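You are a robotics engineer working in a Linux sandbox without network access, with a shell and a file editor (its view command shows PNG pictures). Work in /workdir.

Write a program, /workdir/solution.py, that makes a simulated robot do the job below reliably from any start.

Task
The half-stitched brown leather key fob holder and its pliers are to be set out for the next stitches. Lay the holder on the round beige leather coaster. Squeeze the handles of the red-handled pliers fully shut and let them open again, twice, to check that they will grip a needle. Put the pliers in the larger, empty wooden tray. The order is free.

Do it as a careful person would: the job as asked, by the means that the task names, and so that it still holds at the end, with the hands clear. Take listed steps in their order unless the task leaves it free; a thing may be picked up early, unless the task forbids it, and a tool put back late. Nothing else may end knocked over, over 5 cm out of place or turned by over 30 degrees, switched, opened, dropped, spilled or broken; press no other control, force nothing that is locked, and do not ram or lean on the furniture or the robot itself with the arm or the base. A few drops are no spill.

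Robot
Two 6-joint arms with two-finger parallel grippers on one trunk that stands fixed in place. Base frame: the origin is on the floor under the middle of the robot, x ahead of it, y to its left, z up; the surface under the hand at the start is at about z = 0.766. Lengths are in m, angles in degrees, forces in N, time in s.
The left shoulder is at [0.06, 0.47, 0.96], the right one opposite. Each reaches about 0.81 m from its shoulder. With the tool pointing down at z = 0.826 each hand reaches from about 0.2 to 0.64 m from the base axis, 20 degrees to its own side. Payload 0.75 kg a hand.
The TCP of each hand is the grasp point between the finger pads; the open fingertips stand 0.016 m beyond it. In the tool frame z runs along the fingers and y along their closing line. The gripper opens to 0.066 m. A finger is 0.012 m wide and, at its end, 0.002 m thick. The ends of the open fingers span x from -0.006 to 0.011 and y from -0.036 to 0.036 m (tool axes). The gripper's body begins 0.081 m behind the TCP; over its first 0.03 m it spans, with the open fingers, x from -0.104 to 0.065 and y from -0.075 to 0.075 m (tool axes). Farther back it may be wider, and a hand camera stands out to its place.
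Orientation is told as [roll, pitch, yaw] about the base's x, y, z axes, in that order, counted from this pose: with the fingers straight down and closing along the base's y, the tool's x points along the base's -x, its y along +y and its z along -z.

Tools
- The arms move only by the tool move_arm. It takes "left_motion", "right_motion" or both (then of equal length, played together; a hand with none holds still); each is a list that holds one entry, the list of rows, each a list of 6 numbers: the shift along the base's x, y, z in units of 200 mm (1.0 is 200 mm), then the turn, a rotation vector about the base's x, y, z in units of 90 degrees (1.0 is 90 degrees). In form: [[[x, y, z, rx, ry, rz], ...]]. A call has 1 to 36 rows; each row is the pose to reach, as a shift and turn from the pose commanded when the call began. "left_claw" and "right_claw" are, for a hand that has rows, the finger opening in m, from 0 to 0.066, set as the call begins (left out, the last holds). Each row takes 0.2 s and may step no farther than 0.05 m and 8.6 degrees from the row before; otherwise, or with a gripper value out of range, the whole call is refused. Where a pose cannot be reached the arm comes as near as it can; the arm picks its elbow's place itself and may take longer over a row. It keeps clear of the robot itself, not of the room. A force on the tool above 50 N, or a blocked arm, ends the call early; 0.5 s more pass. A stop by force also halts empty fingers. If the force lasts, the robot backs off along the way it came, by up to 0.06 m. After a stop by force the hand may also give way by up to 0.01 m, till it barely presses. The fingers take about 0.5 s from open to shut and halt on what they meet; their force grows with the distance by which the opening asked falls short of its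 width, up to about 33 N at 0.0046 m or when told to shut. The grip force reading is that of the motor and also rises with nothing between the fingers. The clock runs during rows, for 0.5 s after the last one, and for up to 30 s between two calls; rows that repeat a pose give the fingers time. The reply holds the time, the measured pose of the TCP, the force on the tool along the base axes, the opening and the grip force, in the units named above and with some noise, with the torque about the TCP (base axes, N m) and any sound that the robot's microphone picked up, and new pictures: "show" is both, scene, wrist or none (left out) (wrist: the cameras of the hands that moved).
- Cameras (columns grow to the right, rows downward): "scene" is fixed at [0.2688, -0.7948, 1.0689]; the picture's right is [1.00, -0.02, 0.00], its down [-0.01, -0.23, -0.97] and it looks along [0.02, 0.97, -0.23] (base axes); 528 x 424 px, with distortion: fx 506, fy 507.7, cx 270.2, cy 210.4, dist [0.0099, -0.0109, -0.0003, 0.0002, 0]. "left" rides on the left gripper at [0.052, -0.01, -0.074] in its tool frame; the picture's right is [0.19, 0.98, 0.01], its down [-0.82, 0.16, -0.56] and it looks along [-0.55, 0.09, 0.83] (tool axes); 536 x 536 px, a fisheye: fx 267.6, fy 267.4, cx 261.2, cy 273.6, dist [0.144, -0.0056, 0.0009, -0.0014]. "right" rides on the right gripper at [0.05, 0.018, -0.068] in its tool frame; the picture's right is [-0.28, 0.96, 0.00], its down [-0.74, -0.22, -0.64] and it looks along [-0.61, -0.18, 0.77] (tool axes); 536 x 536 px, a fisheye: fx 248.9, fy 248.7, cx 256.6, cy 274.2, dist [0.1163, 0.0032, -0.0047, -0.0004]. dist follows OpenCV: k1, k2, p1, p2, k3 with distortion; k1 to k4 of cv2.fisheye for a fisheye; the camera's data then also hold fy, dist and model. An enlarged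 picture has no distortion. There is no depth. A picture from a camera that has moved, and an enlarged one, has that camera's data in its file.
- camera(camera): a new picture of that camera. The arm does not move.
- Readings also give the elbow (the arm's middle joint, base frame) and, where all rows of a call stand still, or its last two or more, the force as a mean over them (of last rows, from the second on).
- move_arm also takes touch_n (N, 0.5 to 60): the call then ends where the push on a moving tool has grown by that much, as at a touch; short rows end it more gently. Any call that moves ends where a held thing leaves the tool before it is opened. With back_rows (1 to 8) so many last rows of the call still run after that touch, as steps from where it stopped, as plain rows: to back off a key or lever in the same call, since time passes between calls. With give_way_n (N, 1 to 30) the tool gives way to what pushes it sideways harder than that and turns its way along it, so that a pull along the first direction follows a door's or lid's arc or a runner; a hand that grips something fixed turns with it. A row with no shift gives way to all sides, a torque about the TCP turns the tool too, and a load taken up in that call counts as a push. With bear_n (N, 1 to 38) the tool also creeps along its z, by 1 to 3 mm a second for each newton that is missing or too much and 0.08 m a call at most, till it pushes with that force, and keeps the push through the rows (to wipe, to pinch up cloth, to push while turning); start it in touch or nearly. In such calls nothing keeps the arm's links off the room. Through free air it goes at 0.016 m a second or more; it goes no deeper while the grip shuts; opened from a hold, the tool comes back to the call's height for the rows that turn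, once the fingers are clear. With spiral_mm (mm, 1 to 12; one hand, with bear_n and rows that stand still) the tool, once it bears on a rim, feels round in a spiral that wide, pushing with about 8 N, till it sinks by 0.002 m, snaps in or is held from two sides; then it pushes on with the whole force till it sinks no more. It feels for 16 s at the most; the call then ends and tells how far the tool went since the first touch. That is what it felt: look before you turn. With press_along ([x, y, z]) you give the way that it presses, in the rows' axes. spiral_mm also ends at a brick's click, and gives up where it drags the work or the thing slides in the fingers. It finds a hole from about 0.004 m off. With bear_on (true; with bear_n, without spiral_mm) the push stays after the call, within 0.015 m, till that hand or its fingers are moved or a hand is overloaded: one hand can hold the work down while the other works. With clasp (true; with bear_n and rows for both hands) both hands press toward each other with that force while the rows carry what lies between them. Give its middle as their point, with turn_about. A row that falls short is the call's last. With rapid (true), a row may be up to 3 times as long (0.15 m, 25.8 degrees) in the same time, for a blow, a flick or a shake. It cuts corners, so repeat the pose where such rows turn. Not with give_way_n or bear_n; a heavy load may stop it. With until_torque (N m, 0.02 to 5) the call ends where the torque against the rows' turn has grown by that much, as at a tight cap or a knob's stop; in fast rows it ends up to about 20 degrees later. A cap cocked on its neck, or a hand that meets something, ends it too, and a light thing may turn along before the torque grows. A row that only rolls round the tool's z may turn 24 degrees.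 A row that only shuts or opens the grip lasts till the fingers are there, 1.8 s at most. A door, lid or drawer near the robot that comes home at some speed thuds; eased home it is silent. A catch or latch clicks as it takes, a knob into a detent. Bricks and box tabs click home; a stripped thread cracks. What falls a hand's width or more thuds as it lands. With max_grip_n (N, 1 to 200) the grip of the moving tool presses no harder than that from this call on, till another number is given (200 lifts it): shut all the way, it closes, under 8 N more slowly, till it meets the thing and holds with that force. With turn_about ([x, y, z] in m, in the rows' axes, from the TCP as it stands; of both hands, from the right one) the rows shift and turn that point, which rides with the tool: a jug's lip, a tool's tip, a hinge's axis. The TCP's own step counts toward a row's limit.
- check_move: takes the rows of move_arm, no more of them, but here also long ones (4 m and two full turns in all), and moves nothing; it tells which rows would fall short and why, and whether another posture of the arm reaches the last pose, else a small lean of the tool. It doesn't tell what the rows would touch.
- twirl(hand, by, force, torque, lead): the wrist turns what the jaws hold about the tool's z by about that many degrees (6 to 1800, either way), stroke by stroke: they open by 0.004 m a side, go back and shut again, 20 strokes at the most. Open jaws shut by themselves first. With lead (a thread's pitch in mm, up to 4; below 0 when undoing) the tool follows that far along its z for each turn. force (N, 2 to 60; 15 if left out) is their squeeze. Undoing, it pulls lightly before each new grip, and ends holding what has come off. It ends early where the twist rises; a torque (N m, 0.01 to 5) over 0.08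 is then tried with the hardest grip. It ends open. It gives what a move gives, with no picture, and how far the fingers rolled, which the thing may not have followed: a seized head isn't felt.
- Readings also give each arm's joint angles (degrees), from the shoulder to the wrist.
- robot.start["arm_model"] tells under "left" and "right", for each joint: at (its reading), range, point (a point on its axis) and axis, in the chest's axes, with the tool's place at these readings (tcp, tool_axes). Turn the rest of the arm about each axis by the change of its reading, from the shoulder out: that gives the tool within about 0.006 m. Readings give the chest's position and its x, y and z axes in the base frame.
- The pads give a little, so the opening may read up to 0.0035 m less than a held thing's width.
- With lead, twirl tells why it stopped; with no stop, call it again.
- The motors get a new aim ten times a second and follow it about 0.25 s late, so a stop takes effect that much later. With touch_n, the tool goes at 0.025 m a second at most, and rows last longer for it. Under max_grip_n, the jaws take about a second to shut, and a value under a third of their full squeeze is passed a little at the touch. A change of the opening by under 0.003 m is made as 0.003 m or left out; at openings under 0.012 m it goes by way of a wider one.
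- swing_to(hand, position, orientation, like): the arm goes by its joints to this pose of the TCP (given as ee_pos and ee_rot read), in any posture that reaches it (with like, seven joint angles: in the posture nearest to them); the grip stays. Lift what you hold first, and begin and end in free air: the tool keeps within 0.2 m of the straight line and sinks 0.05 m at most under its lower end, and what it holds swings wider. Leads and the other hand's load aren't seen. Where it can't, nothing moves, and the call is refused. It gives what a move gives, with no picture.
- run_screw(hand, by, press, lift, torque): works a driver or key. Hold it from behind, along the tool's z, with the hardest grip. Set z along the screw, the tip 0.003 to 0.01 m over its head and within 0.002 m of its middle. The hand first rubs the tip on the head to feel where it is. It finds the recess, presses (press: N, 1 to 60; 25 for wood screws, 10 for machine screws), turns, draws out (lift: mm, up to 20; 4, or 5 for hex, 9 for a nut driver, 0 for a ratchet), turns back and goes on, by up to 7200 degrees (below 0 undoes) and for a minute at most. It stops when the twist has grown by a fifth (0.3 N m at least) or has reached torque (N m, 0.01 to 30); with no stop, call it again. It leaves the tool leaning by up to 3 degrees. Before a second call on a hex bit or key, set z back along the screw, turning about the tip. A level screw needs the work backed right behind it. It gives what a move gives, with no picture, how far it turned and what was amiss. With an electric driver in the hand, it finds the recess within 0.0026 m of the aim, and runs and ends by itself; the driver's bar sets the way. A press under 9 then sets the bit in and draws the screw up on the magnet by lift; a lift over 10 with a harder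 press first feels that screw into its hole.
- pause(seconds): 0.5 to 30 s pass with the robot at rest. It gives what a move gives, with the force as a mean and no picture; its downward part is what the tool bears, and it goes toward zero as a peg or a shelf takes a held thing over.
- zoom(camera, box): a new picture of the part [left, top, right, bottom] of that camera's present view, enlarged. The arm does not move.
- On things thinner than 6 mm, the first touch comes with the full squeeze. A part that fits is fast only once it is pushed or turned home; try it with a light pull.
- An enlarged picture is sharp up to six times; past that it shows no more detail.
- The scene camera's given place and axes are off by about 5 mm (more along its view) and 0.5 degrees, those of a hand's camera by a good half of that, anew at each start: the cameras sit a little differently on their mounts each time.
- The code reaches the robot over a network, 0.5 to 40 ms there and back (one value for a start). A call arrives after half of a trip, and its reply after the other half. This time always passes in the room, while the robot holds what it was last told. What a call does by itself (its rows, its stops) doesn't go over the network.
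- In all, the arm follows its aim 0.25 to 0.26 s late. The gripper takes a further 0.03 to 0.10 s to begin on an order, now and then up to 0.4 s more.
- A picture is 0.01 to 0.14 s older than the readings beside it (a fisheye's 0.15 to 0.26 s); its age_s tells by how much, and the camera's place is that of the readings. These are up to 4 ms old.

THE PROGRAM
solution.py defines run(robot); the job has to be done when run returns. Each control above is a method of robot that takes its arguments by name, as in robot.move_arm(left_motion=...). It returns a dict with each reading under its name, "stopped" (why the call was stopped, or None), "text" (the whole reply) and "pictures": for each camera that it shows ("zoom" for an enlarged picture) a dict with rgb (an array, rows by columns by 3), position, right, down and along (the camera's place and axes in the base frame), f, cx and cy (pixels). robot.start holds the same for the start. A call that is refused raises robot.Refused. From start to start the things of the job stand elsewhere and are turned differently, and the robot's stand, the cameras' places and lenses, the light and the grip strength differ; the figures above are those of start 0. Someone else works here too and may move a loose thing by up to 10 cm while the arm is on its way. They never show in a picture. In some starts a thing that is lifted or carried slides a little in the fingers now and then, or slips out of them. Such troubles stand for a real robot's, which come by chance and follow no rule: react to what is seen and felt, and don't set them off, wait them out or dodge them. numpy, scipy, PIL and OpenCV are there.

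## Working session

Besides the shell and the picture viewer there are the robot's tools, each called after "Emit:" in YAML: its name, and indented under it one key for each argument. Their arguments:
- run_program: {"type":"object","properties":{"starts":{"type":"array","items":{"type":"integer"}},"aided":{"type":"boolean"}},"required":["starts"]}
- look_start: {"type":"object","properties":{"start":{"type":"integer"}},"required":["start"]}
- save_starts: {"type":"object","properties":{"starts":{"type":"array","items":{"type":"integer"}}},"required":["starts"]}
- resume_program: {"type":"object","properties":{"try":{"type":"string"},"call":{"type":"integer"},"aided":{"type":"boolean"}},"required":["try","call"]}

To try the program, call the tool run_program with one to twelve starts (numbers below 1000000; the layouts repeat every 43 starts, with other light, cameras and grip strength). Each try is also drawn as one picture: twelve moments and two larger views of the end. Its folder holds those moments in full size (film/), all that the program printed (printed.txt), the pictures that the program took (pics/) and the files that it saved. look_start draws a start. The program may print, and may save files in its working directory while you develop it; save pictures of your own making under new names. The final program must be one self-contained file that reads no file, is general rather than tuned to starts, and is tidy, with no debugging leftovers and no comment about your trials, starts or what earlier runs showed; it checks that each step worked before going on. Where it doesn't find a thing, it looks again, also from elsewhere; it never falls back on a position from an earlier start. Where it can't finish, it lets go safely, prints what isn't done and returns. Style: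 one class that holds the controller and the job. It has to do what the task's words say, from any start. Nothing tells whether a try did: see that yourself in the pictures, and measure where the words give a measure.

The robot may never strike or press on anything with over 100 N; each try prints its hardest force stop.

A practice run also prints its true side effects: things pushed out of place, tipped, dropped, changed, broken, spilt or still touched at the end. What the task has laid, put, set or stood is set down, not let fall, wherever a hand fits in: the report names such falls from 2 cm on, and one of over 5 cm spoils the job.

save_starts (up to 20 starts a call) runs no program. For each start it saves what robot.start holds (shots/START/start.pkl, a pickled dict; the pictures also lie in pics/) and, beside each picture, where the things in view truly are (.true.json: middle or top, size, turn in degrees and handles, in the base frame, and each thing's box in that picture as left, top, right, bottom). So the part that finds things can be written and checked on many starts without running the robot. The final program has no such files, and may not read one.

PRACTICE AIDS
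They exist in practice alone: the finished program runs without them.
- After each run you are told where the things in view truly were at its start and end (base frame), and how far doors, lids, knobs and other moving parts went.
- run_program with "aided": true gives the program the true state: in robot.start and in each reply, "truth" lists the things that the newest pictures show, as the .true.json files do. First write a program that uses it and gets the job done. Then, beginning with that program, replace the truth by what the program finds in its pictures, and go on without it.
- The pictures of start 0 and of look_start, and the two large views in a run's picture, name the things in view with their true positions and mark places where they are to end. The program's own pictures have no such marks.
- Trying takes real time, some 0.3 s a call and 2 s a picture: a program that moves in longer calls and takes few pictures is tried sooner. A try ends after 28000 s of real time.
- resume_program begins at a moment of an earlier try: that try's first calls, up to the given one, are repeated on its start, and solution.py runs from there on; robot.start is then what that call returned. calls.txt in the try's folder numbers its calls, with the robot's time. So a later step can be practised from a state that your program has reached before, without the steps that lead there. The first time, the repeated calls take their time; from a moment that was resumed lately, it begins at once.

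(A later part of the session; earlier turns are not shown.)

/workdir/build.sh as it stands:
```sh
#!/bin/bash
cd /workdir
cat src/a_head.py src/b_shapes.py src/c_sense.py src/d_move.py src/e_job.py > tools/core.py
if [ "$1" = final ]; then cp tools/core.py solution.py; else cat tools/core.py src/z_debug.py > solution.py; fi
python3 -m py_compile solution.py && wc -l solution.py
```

Emit:
run_program:
  starts: [30,31,32,33,34,35,36,37,38,39]

```text
start 30: the program ran to its end; ended at 296 s after 145 calls; force stops 0; side effects: none; picture: runs/028_start30/film.png
truly, at the start (base frame, m): leather key fob holder middle [0.624, 0.095, 0.793], turned -141.0 degrees; leather coaster blank middle [0.376, 0.236, 0.783], turned 142.0 degrees; pliers handle middle [0.453, 0.0, 0.786], turned to 11.0 degrees (shut 11.0, open 0.0); needle-nose pliers middle [0.428, 0.003, 0.786], turned -117.0 degrees; finished work tray middle [0.432, -0.216, 0.794], turned 105.0 degrees; thread burner button middle [0.541, -0.176, 0.798], slid to -0.0 (shut 0.0, open 0.002); thread burner middle [0.541, -0.163, 0.789], turned -92.0 degrees; clamp screw middle [0.559, 0.384, 0.864], turned to 0.0 degrees (shut 0.0, open 720.0); opened needle packet middle [0.557, 0.308, 0.782], its own corners [[0.518, 0.334, 0.781], [0.534, 0.266, 0.781], [0.597, 0.282, 0.781], [0.58, 0.35, 0.781]], 100% lying open; bone folder middle [0.604, 0.237, 0.784], turned -18.0 degrees; clamp jaw middle [0.551, 0.459, 0.865], slid to 0.0 (shut 0.0, open 0.008); waxed thread middle [0.615, -0.01, 0.782]; thread spool middle [0.651, -0.25, 0.803], turned -92.0 degrees; leather offcut middle [0.621, 0.385, 0.783], turned -89.0 degrees; glue spatula middle [0.691, 0.266, 0.784], turned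 -36.0 degrees; lid middle [0.535, -0.474, 0.891], turned -116.0 degrees
truly, at the end (base frame, m): leather key fob holder middle [0.376, 0.236, 0.796], turned 163.0 degrees; leather coaster blank middle [0.375, 0.236, 0.783], turned 142.0 degrees; pliers handle middle [0.434, -0.218, 0.792], turned to 11.0 degrees (shut 11.0, open 0.0); needle-nose pliers middle [0.41, -0.225, 0.792], turned -92.0 degrees; finished work tray middle [0.438, -0.218, 0.794], turned 105.0 degrees; car key fob unlock button middle [0.363, 0.248, 0.8], slid to -0.0 (shut 0.0, open 0.001); car key fob lock button middle [0.359, 0.235, 0.8], slid to -0.0 (shut 0.0, open 0.001); car key fob middle [0.378, 0.236, 0.793], turned 164.0 degrees; lid middle [0.535, -0.474, 0.891], turned -116.0 degrees; clamp jaw middle [0.551, 0.459, 0.865], slid to 0.0 (shut 0.0, open 0.008); clamp screw middle [0.559, 0.384, 0.864], turned to 0.0 degrees (shut 0.0, open 720.0); saddle tan dye bottle middle [0.535, -0.474, 0.838], turned -116.0 degrees; opened needle packet middle [0.557, 0.308, 0.782], its own corners [[0.518, 0.334, 0.781], [0.534, 0.266, 0.781], [0.597, 0.282, 0.781], [0.58, 0.35, 0.781]], 100% lying open; leather offcut middle [0.552, 0.563, 0.783], turned 36.0 degrees; leather offcut middle [0.621, 0.385, 0.783], turned -89.0 degrees; thread burner button middle [0.541, -0.176, 0.798], slid to -0.0 (shut 0.0, open 0.002)
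truly, parts that move: pliers handle turns from 11 (shut) to 0 (open) degrees: 11 at the start, -0 to 11 on the way, 11 at the end; thread burner button slides from 0 (shut) to 2 (open) mm: -0 at the start, -0 to -0 on the way, -0 at the end; clamp screw turns from 0 (shut) to 720 (open) degrees: 0 at the start, 0 to 0 on the way, 0 at the end; clamp jaw slides from 0 (shut) to 8 (open) mm: 0 at the start, 0 to 0 on the way, 0 at the end; car key fob lock button slides from 0 (shut) to 1 (open) mm: -0 at the start, -0 to -0 on the way, -0 at the end; car key fob unlock button slides from 0 (shut) to 1 (open) mm: -0 at the start, -0 to -0 on the way, -0 at the end

start 31: the program ran to its end; ended at 176 s after 82 calls; force stops 0; side effects: none; picture: runs/028_start31/film.png
truly, at the start (base frame, m): leather key fob holder middle [0.657, 0.059, 0.865], turned -144.0 degrees; leather coaster blank middle [0.426, 0.272, 0.854], turned -127.0 degrees; pliers handle middle [0.459, -0.014, 0.858], turned to 11.0 degrees (shut 11.0, open 0.0); needle-nose pliers middle [0.463, -0.041, 0.857], turned -12.0 degrees; finished work tray middle [0.43, -0.38, 0.865], turned -68.0 degrees; spare harness needle middle [0.515, 0.199, 0.853], turned -120.0 degrees; opened needle packet middle [0.594, 0.295, 0.853], its own corners [[0.552, 0.325, 0.852], [0.567, 0.25, 0.852], [0.636, 0.264, 0.852], [0.621, 0.339, 0.852]], 100% lying open; thread burner button middle [0.632, -0.185, 0.871], slid to -0.0 (shut 0.0, open 0.002); thread burner middle [0.631, -0.171, 0.861], turned -86.0 degrees; bone folder middle [0.641, 0.215, 0.856], turned -21.0 degrees; waxed thread middle [0.613, -0.01, 0.854]; clamp screw middle [0.6, 0.377, 0.943], turned to 0.0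 degrees (shut 0.0, open 720.0); thread tail middle [0.662, 0.017, 0.853]; lid middle [0.471, 0.521, 0.983], turned -120.0 degrees; harness needle middle [0.671, -0.044, 0.853], turned 161.0 degrees; waxed thread middle [0.701, 0.082, 0.855]
truly, at the end (base frame, m): leather key fob holder middle [0.657, 0.059, 0.865], turned -144.0 degrees; leather coaster blank middle [0.426, 0.272, 0.854], turned -127.0 degrees; pliers handle middle [0.442, -0.368, 0.864], turned to 11.0 degrees (shut 11.0, open 0.0); needle-nose pliers middle [0.423, -0.388, 0.863], turned -63.0 degrees; finished work tray middle [0.429, -0.38, 0.865], turned -67.0 degrees; lid middle [0.471, 0.521, 0.983], turned -120.0 degrees; black dye bottle middle [0.471, 0.521, 0.92], turned -120.0 degrees; pen pot middle [0.431, -0.661, 0.909], turned 134.0 degrees; clamp jaw middle [0.595, 0.46, 0.944], slid to 0.0 (shut 0.0, open 0.009); clamp screw middle [0.6, 0.377, 0.943], turned to 0.0 degrees (shut 0.0, open 720.0); opened needle packet middle [0.594, 0.295, 0.853], its own corners [[0.552, 0.325, 0.852], [0.567, 0.25, 0.852], [0.636, 0.264, 0.852], [0.621, 0.339, 0.852]], 100% lying open; leather offcut middle [0.601, 0.574, 0.854], turned 33.0 degrees
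truly, parts that move: pliers handle turns from 11 (shut) to 0 (open) degrees: 11 at the start, -0 to 11 on the way, 11 at the end; thread burner button slides from 0 (shut) to 2 (open) mm: -0 at the start, -0 to -0 on the way, -0 at the end; clamp screw turns from 0 (shut) to 720 (open) degrees: 0 at the start, 0 to 0 on the way, 0 at the end; clamp jaw slides from 0 (shut) to 9 (open) mm: 0 at the start, 0 to 0 on the way, 0 at the end; car key fob lock button slides from 0 (shut) to 1 (open) mm: -0 at the start, -0 to -0 on the way, -0 at the end; car key fob unlock button slides from 0 (shut) to 1 (open) mm: -0 at the start, -0 to -0 on the way, -0 at the end
Trouble: no hand reaches the holder
Trouble: no hand reaches the holder
Not done: lay the holder on the coaster

start 32: the program ran to its end; ended at 241 s after 116 calls; force stops 0; side effects: none; picture: runs/028_start32/film.png
truly, at the start (base frame, m): leather key fob holder middle [0.619, -0.012, 0.84], turned -143.0 degrees; leather coaster blank middle [0.307, 0.134, 0.83], turned 44.0 degrees; pliers handle middle [0.431, -0.006, 0.833], turned to 11.0 degrees (shut 11.0, open 0.0); needle-nose pliers middle [0.405, -0.001, 0.833], turned -120.0 degrees; finished work tray middle [0.405, -0.324, 0.84], turned -154.0 degrees; punching pad middle [0.599, 0.671, 0.861], turned -88.0 degrees; granite slab middle [0.599, 0.671, 0.842], turned -85.0 degrees; lid middle [0.516, -0.481, 0.957], turned 15.0 degrees; leather offcut middle [0.57, 0.475, 0.829], turned 2.0 degrees; thread burner button middle [0.617, -0.248, 0.846], slid to -0.0 (shut 0.0, open 0.002); saddle tan dye bottle middle [0.516, -0.481, 0.895], turned 15.0 degrees; waxed thread middle [0.554, -0.077, 0.829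]; lid middle [0.354, -0.58, 0.979], turned 39.0 degrees; thread burner middle [0.619, -0.234, 0.837], turned -102.0 degrees; leather offcut middle [0.628, 0.5, 0.829], turned -16.0 degrees; clamp jaw middle [0.555, 0.38, 0.918], slid to 0.0 (shut 0.0, open 0.008)
truly, at the end (base frame, m): leather key fob holder middle [0.304, 0.13, 0.844], turned -143.0 degrees; leather coaster blank middle [0.309, 0.133, 0.83], turned 44.0 degrees; pliers handle middle [0.413, -0.333, 0.839], turned to 11.0 degrees (shut 11.0, open 0.0); needle-nose pliers middle [0.393, -0.316, 0.838], turned -150.0 degrees; finished work tray middle [0.401, -0.314, 0.84], turned -153.0 degrees; lid middle [0.354, -0.58, 0.979], turned 39.0 degrees; edge gum bottle middle [0.354, -0.58, 0.906], turned 39.0 degrees; lid middle [0.516, -0.481, 0.957], turned 15.0 degrees; saddle tan dye bottle middle [0.516, -0.481, 0.895], turned 15.0 degrees; clamp jaw middle [0.555, 0.38, 0.918], slid to 0.0 (shut 0.0, open 0.008); clamp screw middle [0.561, 0.299, 0.916], turned to 0.0 degrees (shut 0.0, open 720.0); car key fob unlock button middle [0.286, 0.126, 0.848], slid to -0.0 (shut 0.0, open 0.001); leather offcut middle [0.57, 0.475, 0.829], turned 2.0 degrees; car key fob lock button middle [0.295, 0.115, 0.848], slid to -0.0 (shut 0.0, open 0.001); opened needle packet middle [0.555, 0.218, 0.829], its own corners [[0.514, 0.248, 0.828], [0.529, 0.174, 0.828], [0.597, 0.188, 0.828], [0.582, 0.262, 0.828]], 100% lying open; leather offcut middle [0.628, 0.5, 0.829], turned -16.0 degrees
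truly, parts that move: pliers handle turns from 11 (shut) to 0 (open) degrees: 11 at the start, -0 to 11 on the way, 11 at the end; thread burner button slides from 0 (shut) to 2 (open) mm: -0 at the start, -0 to -0 on the way, -0 at the end; clamp jaw slides from 0 (shut) to 8 (open) mm: 0 at the start, 0 to 0 on the way, 0 at the end; car key fob unlock button slides from 0 (shut) to 1 (open) mm: -0 at the start, -0 to -0 on the way, -0 at the end; clamp screw turns from 0 (shut) to 720 (open) degrees: 0 at the start, 0 to 0 on the way, 0 at the end; car key fob lock button slides from 0 (shut) to 1 (open) mm: -0 at the start, -0 to -0 on the way, -0 at the end

start 33: the program ran to its end; ended at 234 s after 112 calls; force stops 0; side effects: none; picture: runs/028_start33/film.png
truly, at the start (base frame, m): leather key fob holder middle [0.583, 0.037, 0.794], turned -144.0 degrees; leather coaster blank middle [0.4, 0.194, 0.784], turned -27.0 degrees; pliers handle middle [0.301, 0.013, 0.787], turned to 11.0 degrees (shut 11.0, open 0.0); needle-nose pliers middle [0.28, 0.028, 0.787], turned -144.0 degrees; finished work tray middle [0.349, -0.297, 0.795], turned 17.0 degrees; thread burner button middle [0.48, -0.234, 0.799], slid to -0.0 (shut 0.0, open 0.002); thread burner middle [0.476, -0.221, 0.79], turned -71.0 degrees; lid middle [0.63, -0.263, 0.896], turned 72.0 degrees; spare harness needle middle [0.481, 0.108, 0.783], turned -112.0 degrees; broken needle point middle [0.483, 0.152, 0.783], turned -86.0 degrees; black dye bottle middle [0.63, -0.263, 0.841], turned 72.0 degrees; waxed thread middle [0.554, -0.014, 0.791]; clamp screw middle [0.532, 0.327, 0.865], turned to 0.0 degrees (shut 0.0, open 720.0); thread spool middle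 [0.604, -0.34, 0.803], turned -19.0 degrees; pencil middle [0.649, -0.173, 0.786], turned 154.0 degrees; thread tail middle [0.588, -0.002, 0.783]
truly, at the end (base frame, m): leather key fob holder middle [0.394, 0.187, 0.797], turned -124.0 degrees; leather coaster blank middle [0.4, 0.194, 0.784], turned -27.0 degrees; pliers handle middle [0.361, -0.311, 0.793], turned to 11.0 degrees (shut 11.0, open 0.0); needle-nose pliers middle [0.345, -0.292, 0.793], turned -160.0 degrees; finished work tray middle [0.351, -0.3, 0.795], turned 16.0 degrees; lid middle [0.43, -0.55, 0.896], turned -137.0 degrees; saddle tan dye bottle middle [0.43, -0.55, 0.841], turned -137.0 degrees; clamp jaw middle [0.528, 0.403, 0.866], slid to 0.0 (shut 0.0, open 0.008); clamp screw middle [0.532, 0.327, 0.865], turned to 0.0 degrees (shut 0.0, open 720.0); car key fob unlock button middle [0.38, 0.178, 0.801], slid to -0.0 (shut 0.0, open 0.001); car key fob lock button middle [0.391, 0.17, 0.801], slid to -0.0 (shut 0.0, open 0.001); thread burner button middle [0.48, -0.234, 0.799], slid to -0.0 (shut 0.0, open 0.002); thread burner middle [0.476, -0.221, 0.79], turned -71.0 degrees; opened needle packet middle [0.526, 0.252, 0.783], its own corners [[0.488, 0.28, 0.782], [0.501, 0.211, 0.782], [0.564, 0.224, 0.782], [0.551, 0.292, 0.782]], 100% lying open; thread spool middle [0.604, -0.34, 0.803], turned -19.0 degrees; leather wallet back middle [0.595, -0.494, 0.785], turned -83.0 degrees
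truly, parts that move: pliers handle turns from 11 (shut) to 0 (open) degrees: 11 at the start, -0 to 11 on the way, 11 at the end; thread burner button slides from 0 (shut) to 2 (open) mm: -0 at the start, -0 to -0 on the way, -0 at the end; clamp screw turns from 0 (shut) to 720 (open) degrees: 0 at the start, 0 to 0 on the way, 0 at the end; clamp jaw slides from 0 (shut) to 8 (open) mm: 0 at the start, 0 to 0 on the way, 0 at the end; car key fob lock button slides from 0 (shut) to 1 (open) mm: -0 at the start, -0 to -0 on the way, -0 at the end; car key fob unlock button slides from 0 (shut) to 1 (open) mm: -0 at the start, -0 to -0 on the way, -0 at the end

start 34: the program ran to its end; ended at 247 s after 123 calls; force stops 0; side effects: none; picture: runs/028_start34/film.png
truly, at the start (base frame, m): leather key fob holder middle [0.609, 0.11, 0.832], turned -148.0 degrees; leather coaster blank middle [0.433, 0.319, 0.822], turned 151.0 degrees; pliers handle middle [0.37, 0.083, 0.825], turned to 11.0 degrees (shut 11.0, open 0.0); needle-nose pliers middle [0.344, 0.076, 0.825], turned -94.0 degrees; finished work tray middle [0.353, -0.267, 0.832], turned 94.0 degrees; thread burner middle [0.556, -0.17, 0.829], turned -42.0 degrees; thread burner button middle [0.566, -0.179, 0.838], slid to -0.0 (shut 0.0, open 0.002); spare harness needle middle [0.484, 0.244, 0.82], turned -119.0 degrees; lid middle [0.455, 0.538, 0.962], turned 16.0 degrees; clamp screw middle [0.58, 0.421, 0.907], turned to 0.0 degrees (shut 0.0, open 720.0); waxed thread middle [0.555, 0.071, 0.821]; opened needle packet middle [0.567, 0.342, 0.821], its own corners [[0.53, 0.375, 0.82], [0.538, 0.302, 0.82], [0.605, 0.309, 0.82], [0.597, 0.383, 0.82]], 100%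 lying open; edge gum bottle middle [0.455, 0.538, 0.893], turned 16.0 degrees; clamp jaw middle [0.582, 0.501, 0.909], slid to 0.0 (shut 0.0, open 0.008); bone folder middle [0.607, 0.262, 0.823], turned -25.0 degrees; car key fob unlock button middle [0.591, 0.108, 0.836], slid to -0.0 (shut 0.0, open 0.001)
truly, at the end (base frame, m): leather key fob holder middle [0.437, 0.317, 0.836], turned -167.0 degrees; leather coaster blank middle [0.436, 0.317, 0.822], turned 151.0 degrees; pliers handle middle [0.366, -0.262, 0.831], turned to 11.0 degrees (shut 11.0, open 0.0); needle-nose pliers middle [0.343, -0.274, 0.831], turned -80.0 degrees; finished work tray middle [0.354, -0.266, 0.832], turned 94.0 degrees; lid middle [0.455, 0.538, 0.962], turned 16.0 degrees; edge gum bottle middle [0.455, 0.538, 0.893], turned 16.0 degrees; car key fob unlock button middle [0.419, 0.321, 0.84], slid to -0.0 (shut 0.0, open 0.001); car key fob lock button middle [0.422, 0.307, 0.84], slid to -0.0 (shut 0.0, open 0.001); car key fob middle [0.439, 0.318, 0.833], turned -167.0 degrees; thread tail middle [0.441, 0.266, 0.824]; clamp screw middle [0.58, 0.421, 0.907], turned to 0.0 degrees (shut 0.0, open 720.0); clamp jaw middle [0.582, 0.501, 0.909], slid to 0.0 (shut 0.0, open 0.008); spare harness needle middle [0.484, 0.244, 0.82], turned -119.0 degrees; leather wallet back middle [0.575, -0.45, 0.823], turned -87.0 degrees; opened needle packet middle [0.567, 0.342, 0.821], its own corners [[0.53, 0.375, 0.82], [0.538, 0.302, 0.82], [0.605, 0.309, 0.82], [0.597, 0.383, 0.82]], 100% lying open
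truly, parts that move: pliers handle turns from 11 (shut) to 0 (open) degrees: 11 at the start, -0 to 11 on the way, 11 at the end; thread burner button slides from 0 (shut) to 2 (open) mm: -0 at the start, -0 to -0 on the way, -0 at the end; clamp screw turns from 0 (shut) to 720 (open) degrees: 0 at the start, 0 to 0 on the way, 0 at the end; clamp jaw slides from 0 (shut) to 8 (open) mm: 0 at the start, 0 to 0 on the way, 0 at the end; car key fob unlock button slides from 0 (shut) to 1 (open) mm: -0 at the start, -0 to -0 on the way, -0 at the end; car key fob lock button slides from 0 (shut) to 1 (open) mm: -0 at the start, -0 to -0 on the way, -0 at the end

start 35: the program ran to its end; ended at 306 s after 145 calls; force stops 0; side effects: none; picture: runs/028_start35/film.png
truly, at the start (base frame, m): leather key fob holder middle [0.644, 0.176, 0.869], turned -149.0 degrees; leather coaster blank middle [0.352, 0.327, 0.859], turned 169.0 degrees; pliers handle middle [0.3, 0.129, 0.862], turned to 11.0 degrees (shut 11.0, open 0.0); needle-nose pliers middle [0.273, 0.12, 0.862], turned -91.0 degrees; finished work tray middle [0.407, -0.147, 0.87], turned 72.0 degrees; thread burner button middle [0.547, -0.075, 0.876], slid to -0.0 (shut 0.0, open 0.002); thread burner middle [0.55, -0.061, 0.866], turned -101.0 degrees; spare harness needle middle [0.503, 0.293, 0.857], turned -154.0 degrees; spare harness needle middle [0.546, 0.261, 0.857], turned -90.0 degrees; lid middle [0.495, 0.501, 0.992], turned 85.0 degrees; spare harness needle middle [0.548, 0.316, 0.857], turned -77.0 degrees; waxed thread middle [0.583, 0.105, 0.857]; broken needle point middle [0.556, 0.343, 0.857], turned -61.0 degrees; black dye bottle middle [0.495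, 0.501, 0.927], turned 85.0 degrees; car key fob unlock button middle [0.625, 0.174, 0.874], slid to -0.0 (shut 0.0, open 0.001); car key fob lock button middle [0.633, 0.162, 0.874], slid to -0.0 (shut 0.0, open 0.001)
truly, at the end (base frame, m): leather key fob holder middle [0.349, 0.326, 0.873], turned -167.0 degrees; leather coaster blank middle [0.353, 0.325, 0.859], turned 168.0 degrees; pliers handle middle [0.424, -0.143, 0.868], turned to 11.0 degrees (shut 11.0, open 0.0); needle-nose pliers middle [0.397, -0.15, 0.868], turned -94.0 degrees; finished work tray middle [0.408, -0.147, 0.87], turned 72.0 degrees; car key fob unlock button middle [0.332, 0.329, 0.878], slid to -0.0 (shut 0.0, open 0.001); car key fob lock button middle [0.335, 0.315, 0.878], slid to -0.0 (shut 0.0, open 0.001); car key fob middle [0.353, 0.327, 0.87], turned -167.0 degrees; lid middle [0.495, 0.501, 0.992], turned 85.0 degrees; thread tail middle [0.377, 0.276, 0.86]; black dye bottle middle [0.495, 0.501, 0.927], turned 85.0 degrees; spare harness needle middle [0.503, 0.293, 0.857], turned -154.0 degrees; spare harness needle middle [0.548, 0.316, 0.857], turned -77.0 degrees; broken needle point middle [0.556, 0.343, 0.857], turned -61.0 degrees; clamp screw middle [0.618, 0.501, 0.948], turned to 0.0 degrees (shut 0.0, open 720.0); spare harness needle middle [0.546, 0.261, 0.857], turned -90.0 degrees
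truly, parts that move: pliers handle turns from 11 (shut) to 0 (open) degrees: 11 at the start, -0 to 11 on the way, 11 at the end; thread burner button slides from 0 (shut) to 2 (open) mm: -0 at the start, -0 to -0 on the way, -0 at the end; car key fob unlock button slides from 0 (shut) to 1 (open) mm: -0 at the start, -0 to -0 on the way, -0 at the end; car key fob lock button slides from 0 (shut) to 1 (open) mm: -0 at the start, -0 to -0 on the way, -0 at the end; clamp screw turns from 0 (shut) to 720 (open) degrees: 0 at the start, 0 to 0 on the way, 0 at the end; clamp jaw slides from 0 (shut) to 9 (open) mm: 0 at the start, 0 to 0 on the way, 0 at the end; burnisher switch turns from -13 (shut) to 13 (open) degrees: -13 at the start, -13 to -13 on the way, -13 at the end
Trouble: the right hand was stopped: stopped in row 7 (right hand): the held thing left the tool; the commanded pose is now the measured one

start 36: the program ran to its end; ended at 305 s after 150 calls; force stops 0; side effects: none; picture: runs/028_start36/film.png
truly, at the start (base frame, m): leather key fob holder middle [0.637, 0.12, 0.832], turned -142.0 degrees; leather coaster blank middle [0.447, 0.243, 0.821], turned 15.0 degrees; pliers handle middle [0.35, 0.12, 0.824], turned to 11.0 degrees (shut 11.0, open 0.0); needle-nose pliers middle [0.324, 0.112, 0.824], turned -91.0 degrees; finished work tray middle [0.442, -0.187, 0.833], turned 100.0 degrees; thread burner middle [0.635, -0.147, 0.828], turned -39.0 degrees; waxed thread middle [0.58, 0.058, 0.82]; thread burner button middle [0.646, -0.156, 0.837], slid to -0.0 (shut 0.0, open 0.002); lid middle [0.657, -0.304, 0.943], turned -5.0 degrees; black dye bottle middle [0.657, -0.304, 0.884], turned -5.0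 degrees; harness needle middle [0.662, 0.021, 0.82], turned 162.0 degrees; car key fob unlock button middle [0.62, 0.116, 0.836], slid to -0.0 (shut 0.0, open 0.001); clamp screw middle [0.575, 0.428, 0.907], turned to 0.0 degrees (shut 0.0, open 720.0); thread tail middle [0.643, 0.079, 0.82]; opened needle packet middle [0.571, 0.347, 0.82], its own corners [[0.53, 0.376, 0.82], [0.546, 0.304, 0.82], [0.612, 0.318, 0.82], [0.596, 0.391, 0.82]], 100% lying open; bone folder middle [0.619, 0.271, 0.823], turned -19.0 degrees
truly, at the end (base frame, m): leather key fob holder middle [0.447, 0.243, 0.835], turned 162.0 degrees; leather coaster blank middle [0.448, 0.243, 0.821], turned 14.0 degrees; pliers handle middle [0.457, -0.179, 0.831], turned to 11.0 degrees (shut 11.0, open 0.0); needle-nose pliers middle [0.435, -0.195, 0.831], turned -73.0 degrees; finished work tray middle [0.442, -0.187, 0.833], turned 100.0 degrees; lid middle [0.494, -0.49, 0.943], turned 122.0 degrees; saddle tan dye bottle middle [0.494, -0.49, 0.884], turned 122.0 degrees; car key fob unlock button middle [0.434, 0.255, 0.84], slid to -0.0 (shut 0.0, open 0.001); car key fob lock button middle [0.43, 0.242, 0.84], slid to -0.0 (shut 0.0, open 0.001); car key fob middle [0.45, 0.242, 0.833], turned 162.0 degrees; clamp screw middle [0.575, 0.428, 0.907], turned to 0.0 degrees (shut 0.0, open 720.0); clamp jaw middle [0.569, 0.508, 0.909], slid to 0.0 (shut 0.0, open 0.008); thread tail middle [0.441, 0.188, 0.823]; opened needle packet middle [0.571, 0.347, 0.82], its own corners [[0.53, 0.376, 0.82], [0.546, 0.304, 0.82], [0.612, 0.318, 0.82], [0.596, 0.391, 0.82]], 100% lying open; lid middle [0.657, -0.304, 0.943], turned -5.0 degrees; spare harness needle middle [0.524, 0.163,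 0.82], turned -97.0 degrees
truly, parts that move: pliers handle turns from 11 (shut) to 0 (open) degrees: 11 at the start, -0 to 11 on the way, 11 at the end; thread burner button slides from 0 (shut) to 2 (open) mm: -0 at the start, -0 to -0 on the way, -0 at the end; car key fob unlock button slides from 0 (shut) to 1 (open) mm: -0 at the start, -0 to -0 on the way, -0 at the end; clamp screw turns from 0 (shut) to 720 (open) degrees: 0 at the start, 0 to 0 on the way, 0 at the end; clamp jaw slides from 0 (shut) to 8 (open) mm: 0 at the start, 0 to 0 on the way, 0 at the end; car key fob lock button slides from 0 (shut) to 1 (open) mm: -0 at the start, -0 to -0 on the way, -0 at the end

start 37: the program ran to its end; ended at 284 s after 137 calls; force stops 0; side effects: none; picture: runs/028_start37/film.png
truly, at the start (base frame, m): leather key fob holder middle [0.579, 0.029, 0.743], turned -140.0 degrees; leather coaster blank middle [0.319, 0.146, 0.734], turned 55.0 degrees; pliers handle middle [0.319, 0.013, 0.737], turned to 11.0 degrees (shut 11.0, open 0.0); needle-nose pliers middle [0.343, 0.014, 0.737], turned 74.0 degrees; finished work tray middle [0.341, -0.227, 0.743], turned 91.0 degrees; clamp screw middle [0.513, 0.301, 0.811], turned to 0.0 degrees (shut 0.0, open 720.0); clamp jaw middle [0.505, 0.373, 0.812], slid to 0.0 (shut 0.0, open 0.007); opened needle packet middle [0.513, 0.23, 0.733], its own corners [[0.475, 0.254, 0.733], [0.492, 0.19, 0.732], [0.55, 0.205, 0.733], [0.534, 0.27, 0.732]], 100% lying open; bone folder middle [0.558, 0.163, 0.735], turned -17.0 degrees; car key fob unlock button middle [0.564, 0.025, 0.747], slid to -0.0 (shut 0.0, open 0.001); leather offcut middle [0.591, 0.304, 0.734], turned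 -80.0 degrees; glue spatula middle [0.629, 0.199, 0.735], turned -36.0 degrees; car key fob middle [0.581, 0.031, 0.741], turned -140.0 degrees; waxed thread middle [0.537, -0.063, 0.733]; harness needle middle [0.55, -0.059, 0.733], turned 11.0 degrees; thread burner button middle [0.555, -0.233, 0.749], slid to -0.0 (shut 0.0, open 0.002)
truly, at the end (base frame, m): leather key fob holder middle [0.319, 0.144, 0.747], turned -119.0 degrees; leather coaster blank middle [0.319, 0.147, 0.734], turned 54.0 degrees; pliers handle middle [0.353, -0.236, 0.742], turned to 11.0 degrees (shut 11.0, open 0.0); needle-nose pliers middle [0.377, -0.232, 0.742], turned 79.0 degrees; finished work tray middle [0.341, -0.227, 0.743], turned 91.0 degrees; lid middle [0.512, -0.426, 0.855], turned -37.0 degrees; clamp jaw middle [0.505, 0.373, 0.812], slid to 0.0 (shut 0.0, open 0.007); leather offcut middle [0.461, 0.443, 0.734], turned 61.0 degrees; clamp screw middle [0.513, 0.301, 0.811], turned to 0.0 degrees (shut 0.0, open 720.0); edge gum bottle middle [0.512, -0.426, 0.796], turned -37.0 degrees; leather offcut middle [0.541, 0.481, 0.734], turned 10.0 degrees; opened needle packet middle [0.513, 0.23, 0.733], its own corners [[0.475, 0.254, 0.733], [0.492, 0.19, 0.732], [0.55, 0.205, 0.733], [0.534, 0.27, 0.732]], 100% lying open; punching pad middle [0.53, 0.631, 0.765], turned -85.0 degrees; granite slab middle [0.53, 0.631, 0.747], turned -82.0 degrees; leather offcut middle [0.591, 0.304, 0.734], turned -80.0 degrees; thread burner button middle [0.555, -0.233, 0.749], slid to -0.0 (shut 0.0, open 0.002)
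truly, parts that move: pliers handle turns from 11 (shut) to 0 (open) degrees: 11 at the start, -0 to 11 on the way, 11 at the end; clamp screw turns from 0 (shut) to 720 (open) degrees: 0 at the start, 0 to 0 on the way, 0 at the end; clamp jaw slides from 0 (shut) to 7 (open) mm: 0 at the start, 0 to 0 on the way, 0 at the end; car key fob unlock button slides from 0 (shut) to 1 (open) mm: -0 at the start, -0 to -0 on the way, -0 at the end; thread burner button slides from 0 (shut) to 2 (open) mm: -0 at the start, -0 to -0 on the way, -0 at the end; car key fob lock button slides from 0 (shut) to 1 (open) mm: -0 at the start, -0 to -0 on the way, -0 at the end; red key loop ring turns from -140 (shut) to 140 (open) degrees: -0 at the start, -0 to -0 on the way, -0 at the end
Trouble: the right hand was stopped: stopped in row 9 (right hand): the held thing left the tool; the commanded pose is now the measured one

start 38: the program ran to its end; ended at 303 s after 148 calls; force stops 0; side effects: none; picture: runs/028_start38/film.png
truly, at the start (base frame, m): leather key fob holder middle [0.65, 0.148, 0.844], turned -143.0 degrees; leather coaster blank middle [0.47, 0.318, 0.834], turned 117.0 degrees; pliers handle middle [0.453, 0.156, 0.837], turned to 11.0 degrees (shut 11.0, open 0.0); needle-nose pliers middle [0.451, 0.129, 0.837], turned -24.0 degrees; finished work tray middle [0.429, -0.151, 0.845], turned -86.0 degrees; pen pot middle [0.456, 0.523, 0.88], turned 120.0 degrees; clamp screw middle [0.589, 0.46, 0.921], turned to 0.0 degrees (shut 0.0, open 720.0); opened needle packet middle [0.585, 0.378, 0.833], its own corners [[0.543, 0.408, 0.832], [0.559, 0.335, 0.832], [0.626, 0.349, 0.832], [0.61, 0.422, 0.832]], 100%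 lying open; bone folder middle [0.632, 0.301, 0.835], turned -20.0 degrees; clamp jaw middle [0.583, 0.541, 0.922], slid to 0.0 (shut 0.0, open 0.008); lid middle [0.627, -0.255, 0.968], turned -67.0 degrees; thread burner middle [0.636, -0.128, 0.841], turned -78.0 degrees; thread burner button middle [0.639, -0.141, 0.85], slid to -0.0 (shut 0.0, open 0.002); thread tail middle [0.659, 0.105, 0.833]; waxed thread middle [0.646, 0.025, 0.833]; edge gum bottle middle [0.627, -0.255, 0.902], turned -67.0 degrees
truly, at the end (base frame, m): leather key fob holder middle [0.472, 0.316, 0.848], turned 172.0 degrees; leather coaster blank middle [0.471, 0.317, 0.834], turned 116.0 degrees; pliers handle middle [0.443, -0.14, 0.843], turned to 11.0 degrees (shut 11.0, open 0.0); needle-nose pliers middle [0.419, -0.153, 0.843], turned -80.0 degrees; finished work tray middle [0.43, -0.152, 0.845], turned -85.0 degrees; pen pot middle [0.456, 0.523, 0.88], turned 120.0 degrees; car key fob unlock button middle [0.457, 0.326, 0.852], slid to -0.0 (shut 0.0, open 0.001); car key fob lock button middle [0.455, 0.312, 0.852], slid to -0.0 (shut 0.0, open 0.001); lid middle [0.547, -0.39, 0.948], turned 154.0 degrees; car key fob middle [0.475, 0.316, 0.845], turned 172.0 degrees; saddle tan dye bottle middle [0.547, -0.39, 0.892], turned 154.0 degrees; thread tail middle [0.474, 0.261, 0.835]; clamp screw middle [0.589, 0.46, 0.921], turned to 0.0 degrees (shut 0.0, open 720.0); clamp jaw middle [0.583, 0.541, 0.922], slid to 0.0 (shut 0.0, open 0.008); spare harness needle middle [0.538, 0.263, 0.832], turned -133.0 degrees; opened needle packet middle [0.585, 0.378, 0.833], its own corners [[0.543, 0.408, 0.832], [0.559, 0.335, 0.832], [0.626, 0.349, 0.832], [0.61, 0.422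, 0.832]], 100% lying open
truly, parts that move: pliers handle turns from 11 (shut) to 0 (open) degrees: 11 at the start, -0 to 11 on the way, 11 at the end; clamp screw turns from 0 (shut) to 720 (open) degrees: 0 at the start, 0 to 0 on the way, 0 at the end; clamp jaw slides from 0 (shut) to 8 (open) mm: 0 at the start, 0 to 0 on the way, 0 at the end; thread burner button slides from 0 (shut) to 2 (open) mm: -0 at the start, -0 to -0 on the way, -0 at the end; car key fob unlock button slides from 0 (shut) to 1 (open) mm: -0 at the start, -0 to -0 on the way, -0 at the end; car key fob lock button slides from 0 (shut) to 1 (open) mm: -0 at the start, -0 to -0 on the way, -0 at the end

start 39: the program ran to its end; ended at 233 s after 110 calls; force stops 0; side effects: none; picture: runs/028_start39/film.png
truly, at the start (base frame, m): leather key fob holder middle [0.558, -0.079, 0.752], turned -153.0 degrees; leather coaster blank middle [0.393, 0.152, 0.743], turned 92.0 degrees; pliers handle middle [0.329, -0.147, 0.746], turned to 11.0 degrees (shut 11.0, open 0.0); needle-nose pliers middle [0.307, -0.137, 0.746], turned -133.0 degrees; finished work tray middle [0.285, -0.297, 0.753], turned -72.0 degrees; thread burner button middle [0.48, -0.364, 0.758], slid to -0.0 (shut 0.0, open 0.002); thread burner middle [0.474, -0.353, 0.749], turned -62.0 degrees; lid middle [0.388, -0.554, 0.86], turned 81.0 degrees; thread spool middle [0.546, -0.41, 0.761], turned -67.0 degrees; waxed thread middle [0.499, -0.162, 0.742]; snap setting anvil middle [0.598, -0.373, 0.754], turned -149.0 degrees; pencil middle [0.596, -0.322, 0.745], turned -161.0 degrees; spare harness needle middle [0.461, -0.018, 0.742], turned -111.0 degrees; black dye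 bottle middle [0.388, -0.554, 0.803], turned 81.0 degrees; clamp screw middle [0.556, 0.202, 0.82], turned to 0.0 degrees (shut 0.0, open 720.0); dye dish middle [0.6, -0.475, 0.757], turned -96.0 degrees
truly, at the end (base frame, m): leather key fob holder middle [0.394, 0.151, 0.756], turned -125.0 degrees; leather coaster blank middle [0.393, 0.152, 0.743], turned 92.0 degrees; pliers handle middle [0.301, -0.292, 0.752], turned to 11.0 degrees (shut 11.0, open 0.0); needle-nose pliers middle [0.282, -0.307, 0.751], turned -71.0 degrees; finished work tray middle [0.297, -0.29, 0.753], turned -74.0 degrees; lid middle [0.388, -0.554, 0.86], turned 81.0 degrees; black dye bottle middle [0.388, -0.554, 0.803], turned 81.0 degrees; thread burner button middle [0.48, -0.364, 0.758], slid to -0.0 (shut 0.0, open 0.002); thread burner middle [0.474, -0.353, 0.749], turned -62.0 degrees; thread spool middle [0.546, -0.41, 0.761], turned -67.0 degrees; leather wallet back middle [0.483, -0.578, 0.744], turned -92.0 degrees; clamp jaw middle [0.564, 0.273, 0.821], slid to 0.0 (shut 0.0, open 0.007); car key fob unlock button middle [0.38, 0.143, 0.76], slid to -0.0 (shut 0.0, open 0.001); car key fob middle [0.395, 0.153, 0.753], turned -125.0 degrees; car key fob lock button middle [0.391, 0.135, 0.76], slid to -0.0 (shut 0.0, open 0.001); leather offcut middle [0.586, 0.37, 0.743], turned 24.0 degrees
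truly, parts that move: pliers handle turns from 11 (shut) to 0 (open) degrees: 11 at the start, -0 to 11 on the way, 11 at the end; thread burner button slides from 0 (shut) to 2 (open) mm: -0 at the start, -0 to -0 on the way, -0 at the end; clamp screw turns from 0 (shut) to 720 (open) degrees: 0 at the start, 0 to 0 on the way, 0 at the end; car key fob unlock button slides from 0 (shut) to 1 (open) mm: -0 at the start, -0 to -0 on the way, -0 at the end; clamp jaw slides from 0 (shut) to 7 (open) mm: 0 at the start, 0 to 0 on the way, 0 at the end; car key fob lock button slides from 0 (shut) to 1 (open) mm: -0 at the start, -0 to -0 on the way, -0 at the end
```

View /workdir/runs/028_start31/film.png

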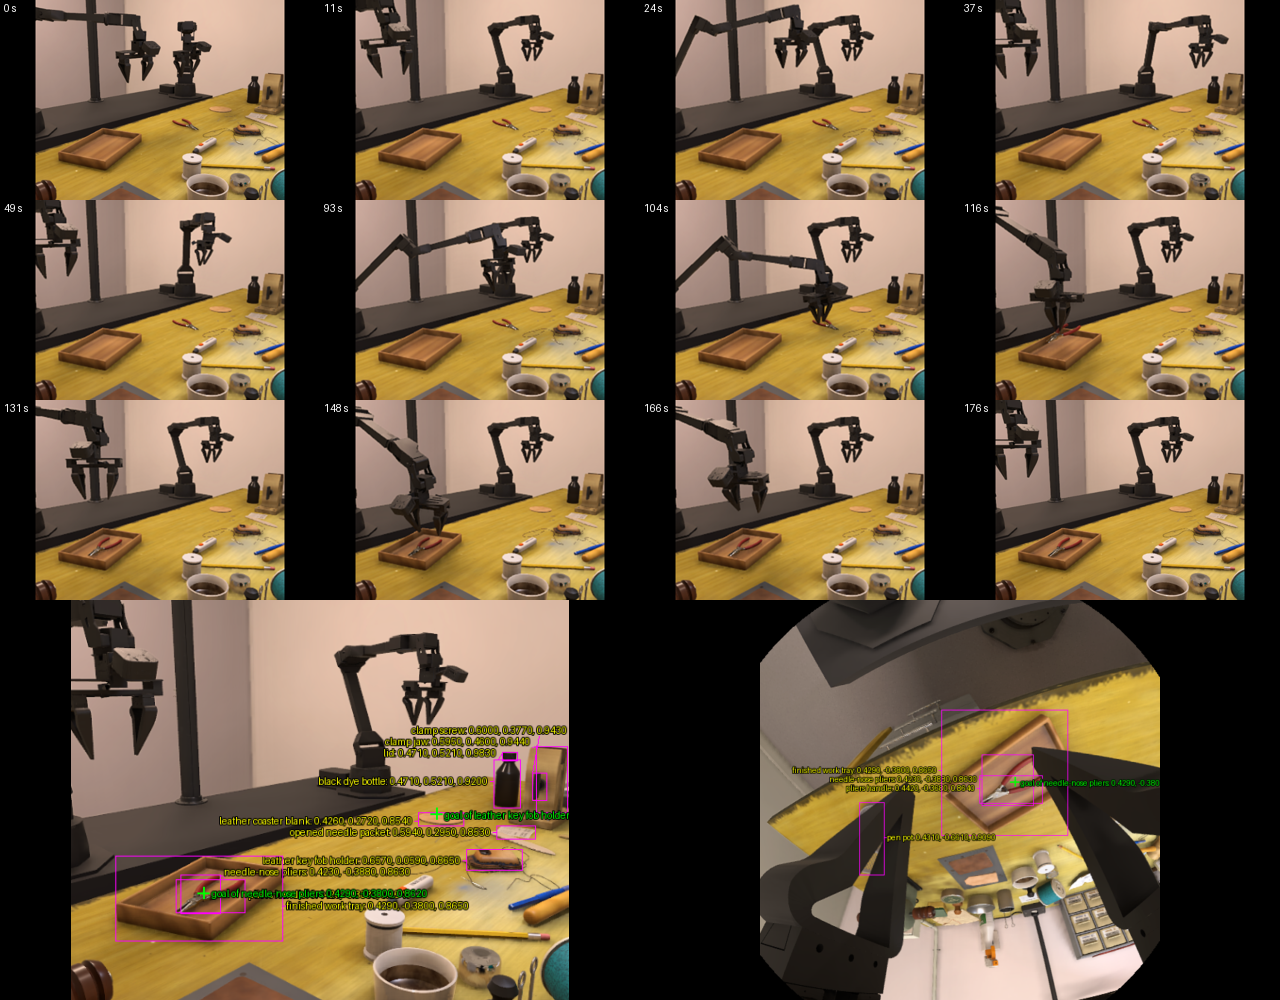

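```bash
cd /workdir && cat src/z_debug.py && cat tools/dbg.py && ls runs/028_start31 runs/028_start31/pics | head -80 && ls shots | tr '\n' ' '
```

```text
# ==== development harness ====
import pickle, time, traceback
np.set_printoptions(suppress=True, precision=1, linewidth=220)
def mm(v): return np.round(np.asarray(v) * 1000, 1)
def th(t): return f"xy {mm(t.xy)} yaw {wrap(t.yaw)/DEG:.1f} size {t.size:.3f} lift {mm(t.lift)}" + (f" score {t.score:.2f}/{t.support/max(t.seen,0.01):.2f} seen {t.seen:.2f}" if hasattr(t, "score") else "")
class Debug(Job):
    def say(self, *a):
        print(f"[{self.n} t{self.state['time']:.0f}]", *a, file=self.log, flush=True)
    def __init__(self, robot):
        self.log = open("log.txt", "w"); self.n = 0; self.spots = []; self.joints = []; self.last = []; self.path = None
        super().__init__(robot)
    def tell(self, r, tag):
        T = {t["name"]: t for t in r.get("truth") or []}
        o = [f"{k[:6]} {mm(T[k]['centre'])} y{T[k].get('yaw')} t{T[k].get('tilt')}" for k in ("needle-nose pliers", "leather key fob holder") if k in T]
        if T: self.say("  TRUE", tag, *o, "joint", T.get("pliers handle", {}).get("now"))
    def rows_along(self, hand, path):
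        self.path = path; return super().rows_along(hand, path)
    def command(self, hand, rows, **o):
        self.n += 1; path, self.path = self.path, None
        before = (self.reading(hand), self.lead(hand))
        try: r = super().command(hand, rows, **o)
        except RuntimeError as e:
            self.say("STOP", e, len(rows), "F", self.state[hand + "_contact_force"], "open", mm(self.state[hand + "_opening"]), "tip", mm(self.pose(hand)[0])); raise
        if path is not None:
            frames = rotation(path[:, 5:] * UP) @ rotation(at_height(path[:, 3:5], 0.0)) @ DOWNWARD
            self.joints.append(dict(n=self.n, hand=hand, rows=rows, want=self.to_reading(hand, path[:, :3], frames), before=before, after=(self.reading(hand), self.lead(hand)),
                                    load=self.arms[hand].load and self.arms[hand].load.name, z=path[-1, 2] - (self.arms[hand].bench or 0)))
        if self.arms[hand].load: self.tell(r, "held")
        return r
    def move(self, hand, tip, axes, *a, **k):
        super().move(hand, tip, axes, *a, **k)
        p, r = self.pose(hand); b = self.arms[hand].bench or 0
        self.say("  move", hand, mm(tip - b * UP), "err", mm(p - tip), rotation_vector(r @ axes.T) / DEG, "F", self.state[hand + "_contact_force"], "open", mm(self.state[hand + "_opening"]), "str", mm(self.posture(hand, *self.reading(hand)).stretch))
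    def grip(self, hand, opening, *a, **k):
        if opening and self.state[hand + "_grip_force"] > 3 and PEEK and 0: self.tell(self.robot.camera(camera=hand), "before opening"); self.n += 1
        r = super().grip(hand, opening, *a, **k)
        self.say("grip", hand, mm(opening), "->", mm(r), self.state[hand + "_grip_force"], "tip", mm(self.pose(hand)[0] - (self.arms[hand].bench or 0) * UP))
        if opening == 0 and PEEK: self.tell(self.robot.camera(camera=hand), "shut"); self.n += 1
        return r
    def calibrate(self, hand):
        super().calibrate(hand); a = self.arms[hand]
        self.say("  cal", hand, len(a.matches), a.errors / DEG, mm(a.bench or 0), "mount", mm(a.mount))
    def fit(self, *a, **k):
        t = super().fit(*a, **k); self.last.append(t); return t
    def keep(self, name, views, ok, L, tag):
        self.say(tag if ok else "MISS", name, views[0].hand, len(views), th(L[0]), [round(float(t.score), 2) for t in L[1:]])
        arm = self.arms[views[0].hand]
        self.spots.append(dict(n=self.n, name=name, ok=ok, thing=L[0], hand=views[0].hand, views=[[id(w) for w in arm.views].index(id(v)) for v in views], errors=arm.errors, bench=arm.bench))
    def spot(self, name, view):
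        self.last = []; r = super().spot(name, view)
        if len(self.last) == 1: self.keep(name, [view], r, self.last, "same")
        self.last = []
        return r
    def fits(self, name, views, *a, **k):
        if len(self.last) == 1: self.say("  not confirmed", name, th(self.last[0]))
        self.last = []; r = super().fits(name, views, *a, **k)
        self.keep(name, views, bool(r), sorted(self.last, key=lambda t: -t.score), "see"); self.last = []
        return r
    def choose(self, *a, **k):
        p = super().choose(*a, **k)
        self.say("plan", p.grip.name, p.hand, np.r_[mm([p.grasp.x, p.grasp.y]), np.r_[p.grasp.yaw, p.grasp.skew, p.grasp.pitch, p.grasp.roll] / DEG].round(), round(p.cost, 2), p.targets.__name__, th(p.place)); return p
    def route(self, hand, place):
        r = super().route(hand, place); self.say("route", mm(r[0]), r[1]); return r
    def check_tray(self, hand):
        self.last = []
        try: super().check_tray(hand)
        finally: self.keep("tray", [self.arms[hand].views[-1]], True, self.last, "check"); self.last = []
    def let_go(self):
        self.say("TROUBLE", str(__import__("sys").exc_info()[1])[:90]); super().let_go()
    def touch_down(self, hand, *a, **k):
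        r = super().touch_down(hand, *a, **k); self.say("touch", mm(r)); return r
    def dump(self):
        for a in self.arms.values():
            a.matches = a.matches.astype(np.float32)
            for v in a.views: v.tones = v.marks = v.rays = None; v.clear = v.clear > 0.5
        pickle.dump((self.arms, self.spots), open("job.pkl", "wb")); pickle.dump((self.hands, None, self.front, self.focus), open("area.pkl", "wb")); np.save("room.npy", np.float16(self.room)); pickle.dump(self.joints, open("joints.pkl", "wb"))
def run(robot):
    global PEEK, print
    import builtins
    print = lambda *a, **k: builtins.print(*([a[0], "slip"] if len(a) > 1 and "left the tool" in str(a[1]) and not k else a), **k)
    PEEK = "truth" in robot.start
    job = Debug(robot); t = time.process_time()
    try: job.run()
    except Exception: print(traceback.format_exc()[-700:])
    print("calls", job.n, "cpu", round(time.process_time() - t)); job.dump()
import sys,pickle; sys.path.insert(0,'/workdir/tools')
from off3 import *
def loadrun(d):
    arms,spots=pickle.load(open(f'/workdir/runs/{d}/job.pkl','rb')); J=Job.__new__(Job); J.arms=arms
    for a in arms.values():
        for v in a.views: v.tones=np.log(v.picture['rgb']+np.float32(10)); v.clear=np.pad(v.clear[1:-1,1:-1],1).astype(np.float32)
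    return J,spots
def show(J,sp,half=None,px=400,thing=None):
    a=J.arms[sp['hand']]; a.errors=sp['errors']; a.bench=sp['bench']; t=thing or sp['thing']; sh=SHAPES[sp['name']]; V=[a.views[k] for k in sp['views']]
    half=half or {'tray':0.15,'pliers':0.11}.get(sp['name'],0.08); step=2*half/px; part=sh.layers[0]
    im=mosaic(J,V,t.xy,half,step,t.lift+part.z*t.size); im=(255*(im/255.)**0.7).astype(np.uint8)
    overlay(im,t.size*turned(part.edges[:,:2],t.yaw),half,step,(0,255,0) if sp['ok'] else (0,128,255))
    return im,f"{sp['n']} {sp['name']} {sp['hand']} n{len(V)} {t.score:.2f} s{t.size:.2f}"
if __name__=='__main__':
    name=sys.argv[1]; ims=[]
    for d in sys.argv[2:]:
        d,*n=d.split(':'); J,S=loadrun(d)
        for sp in S:
            if name in(sp['name'],'all') and (not n or str(sp['n']) in n[0].split(',')):
                im,l=show(J,sp); ims.append((im,d+' '+l))
    sheet(ims,'/workdir/view/a.png',4,(400,400))
runs/028_start31:
calls.txt
film
film.png
pics
printed.txt
solution.py

runs/028_start31/pics:
000_left.json
000_left.png
000_right.json
000_right.png
000_scene.json
000_scene.png
007_right.json
007_right.png
010_right.json
010_right.png
013_right.json
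013_right.png
015_right.json
015_right.png
018_right.json
018_right.png
020_right.json
020_right.png
024_left.json
024_left.png
026_left.json
026_left.png
029_left.json
029_left.png
032_left.json
032_left.png
034_left.json
034_left.png
037_left.json
037_left.png
042_right.json
042_right.png
046_right.json
046_right.png
048_right.json
048_right.png
051_right.json
051_right.png
061_right.json
061_right.png
075_right.json
075_right.png
079_right.json
079_right.png
081_right.json
081_right.png
083_right.json
083_right.png
091_right.json
091_right.png
094_right.json
094_right.png
100_right.json
100_right.png
0 1 10 11 12 13 14 15 16 17 18 19 2 20 21 22 23 24 25 26 27 28 29 3 4 5 6 7 8 9 
```

```bash
cd /workdir && ./build.sh && tail -3 solution.py && cat tools/margins.py && cat tools/stands.py && cat tools/ed.py
```

```text
1340 solution.py
    try: job.run()
    except Exception: print(traceback.format_exc()[-700:])
    print("calls", job.n, "cpu", round(time.process_time() - t)); job.dump()
import sys; sys.path.insert(0,'/workdir/tools')
from dbg import *
for d in sys.argv[1:]:
    J,S=loadrun(d); J.hands=[h for h in SIDE if J.arms[h].views]; J.arms={h:J.arms[h] for h in J.hands}
    first=[s for s in S if s['n']==S[0]['n']]
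    for h,a in J.arms.items():
        sp=[s for s in first if s['hand']==h][0]; a.overview=[a.views[k] for k in sp['views']]; a.errors=sp['errors']; a.bench=sp['bench']
    places=np.array([v.tcp[:2] for a in J.arms.values() for v in a.overview]); J.area=(places.min(0)+places.max(0))/2,np.ptp(places,axis=0)/2+0.28
    o=[]
    for name,sh in SHAPES.items():
        if name not in __import__('os').environ.get('ONLY',name): continue
        ref=[s for s in S if s['name']==name and s['ok'] and len(s['views'])==1][0]['thing']
        good=[];bad=[(0,np.zeros(2))]
        for h,a in J.arms.items():
            m=0
            for g in J.candidates(sh,a.overview,*J.area,0):
                t=J.fit(sh,a.overview,g,0); v=J.merit(h,name,t)
                if length(t.xy-ref.xy)<0.11: m=max(m,v)
                else: bad.append((v,t.xy))
            good.append(m)
        b=max(bad,key=lambda b:b[0])
        o.append(f"{name[0]} {max(good):.2f} x{b[0]:.2f}"+(f"@{b[1].round(2)}" if b[0]>sh.sure-0.04 else ""))
    print(d," | ".join(o),flush=True)
import pickle, json, glob, numpy as np, sys
np.set_printoptions(suppress=True, precision=2, linewidth=250)
for s in range(43):
    try: st = pickle.load(open(f"shots/{s}/start.pkl","rb"))
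    except FileNotFoundError: continue
    T = {}
    for f in glob.glob(f"shots/{s}/pics/*.true.json"):
        d = json.load(open(f))
        for t in (d if isinstance(d, list) else d.get("things", d)):
            T[t["name"]] = t
    p = st["pictures"]["scene"]
    def c(k):
        for n,t in T.items():
            if k in n: return np.array(t.get("centre") or t.get("top"))[:2]
    print(s, "cam", np.array(p["position"]), np.array(p["along"]), "L", np.array(st["left_ee_pos"]), round(st["left_ee_rot"][2]), "R", np.array(st["right_ee_pos"]), round(st["right_ee_rot"][2]), "| H", c("fob holder"), "C", c("coaster"), "P", c("needle-nose"), "T", c("tool tray") if c("tool tray") is not None else c("tray"))
if len(sys.argv)>1: print(list(T))
def sub(path, old, new):
    s=open(path).read(); assert s.count(old)==1,(path,old,s.count(old)); open(path,'w').write(s.replace(old,new))
def between(path, a, b, new):
    s=open(path).read(); i=s.index(a); j=s.index(b,i) if b else len(s); open(path,'w').write(s[:i]+new+s[j:])
A,B,C,D,E,Z=('/workdir/src/'+n for n in('a_head.py','b_shapes.py','c_sense.py','d_move.py','e_job.py','z_debug.py'))
```

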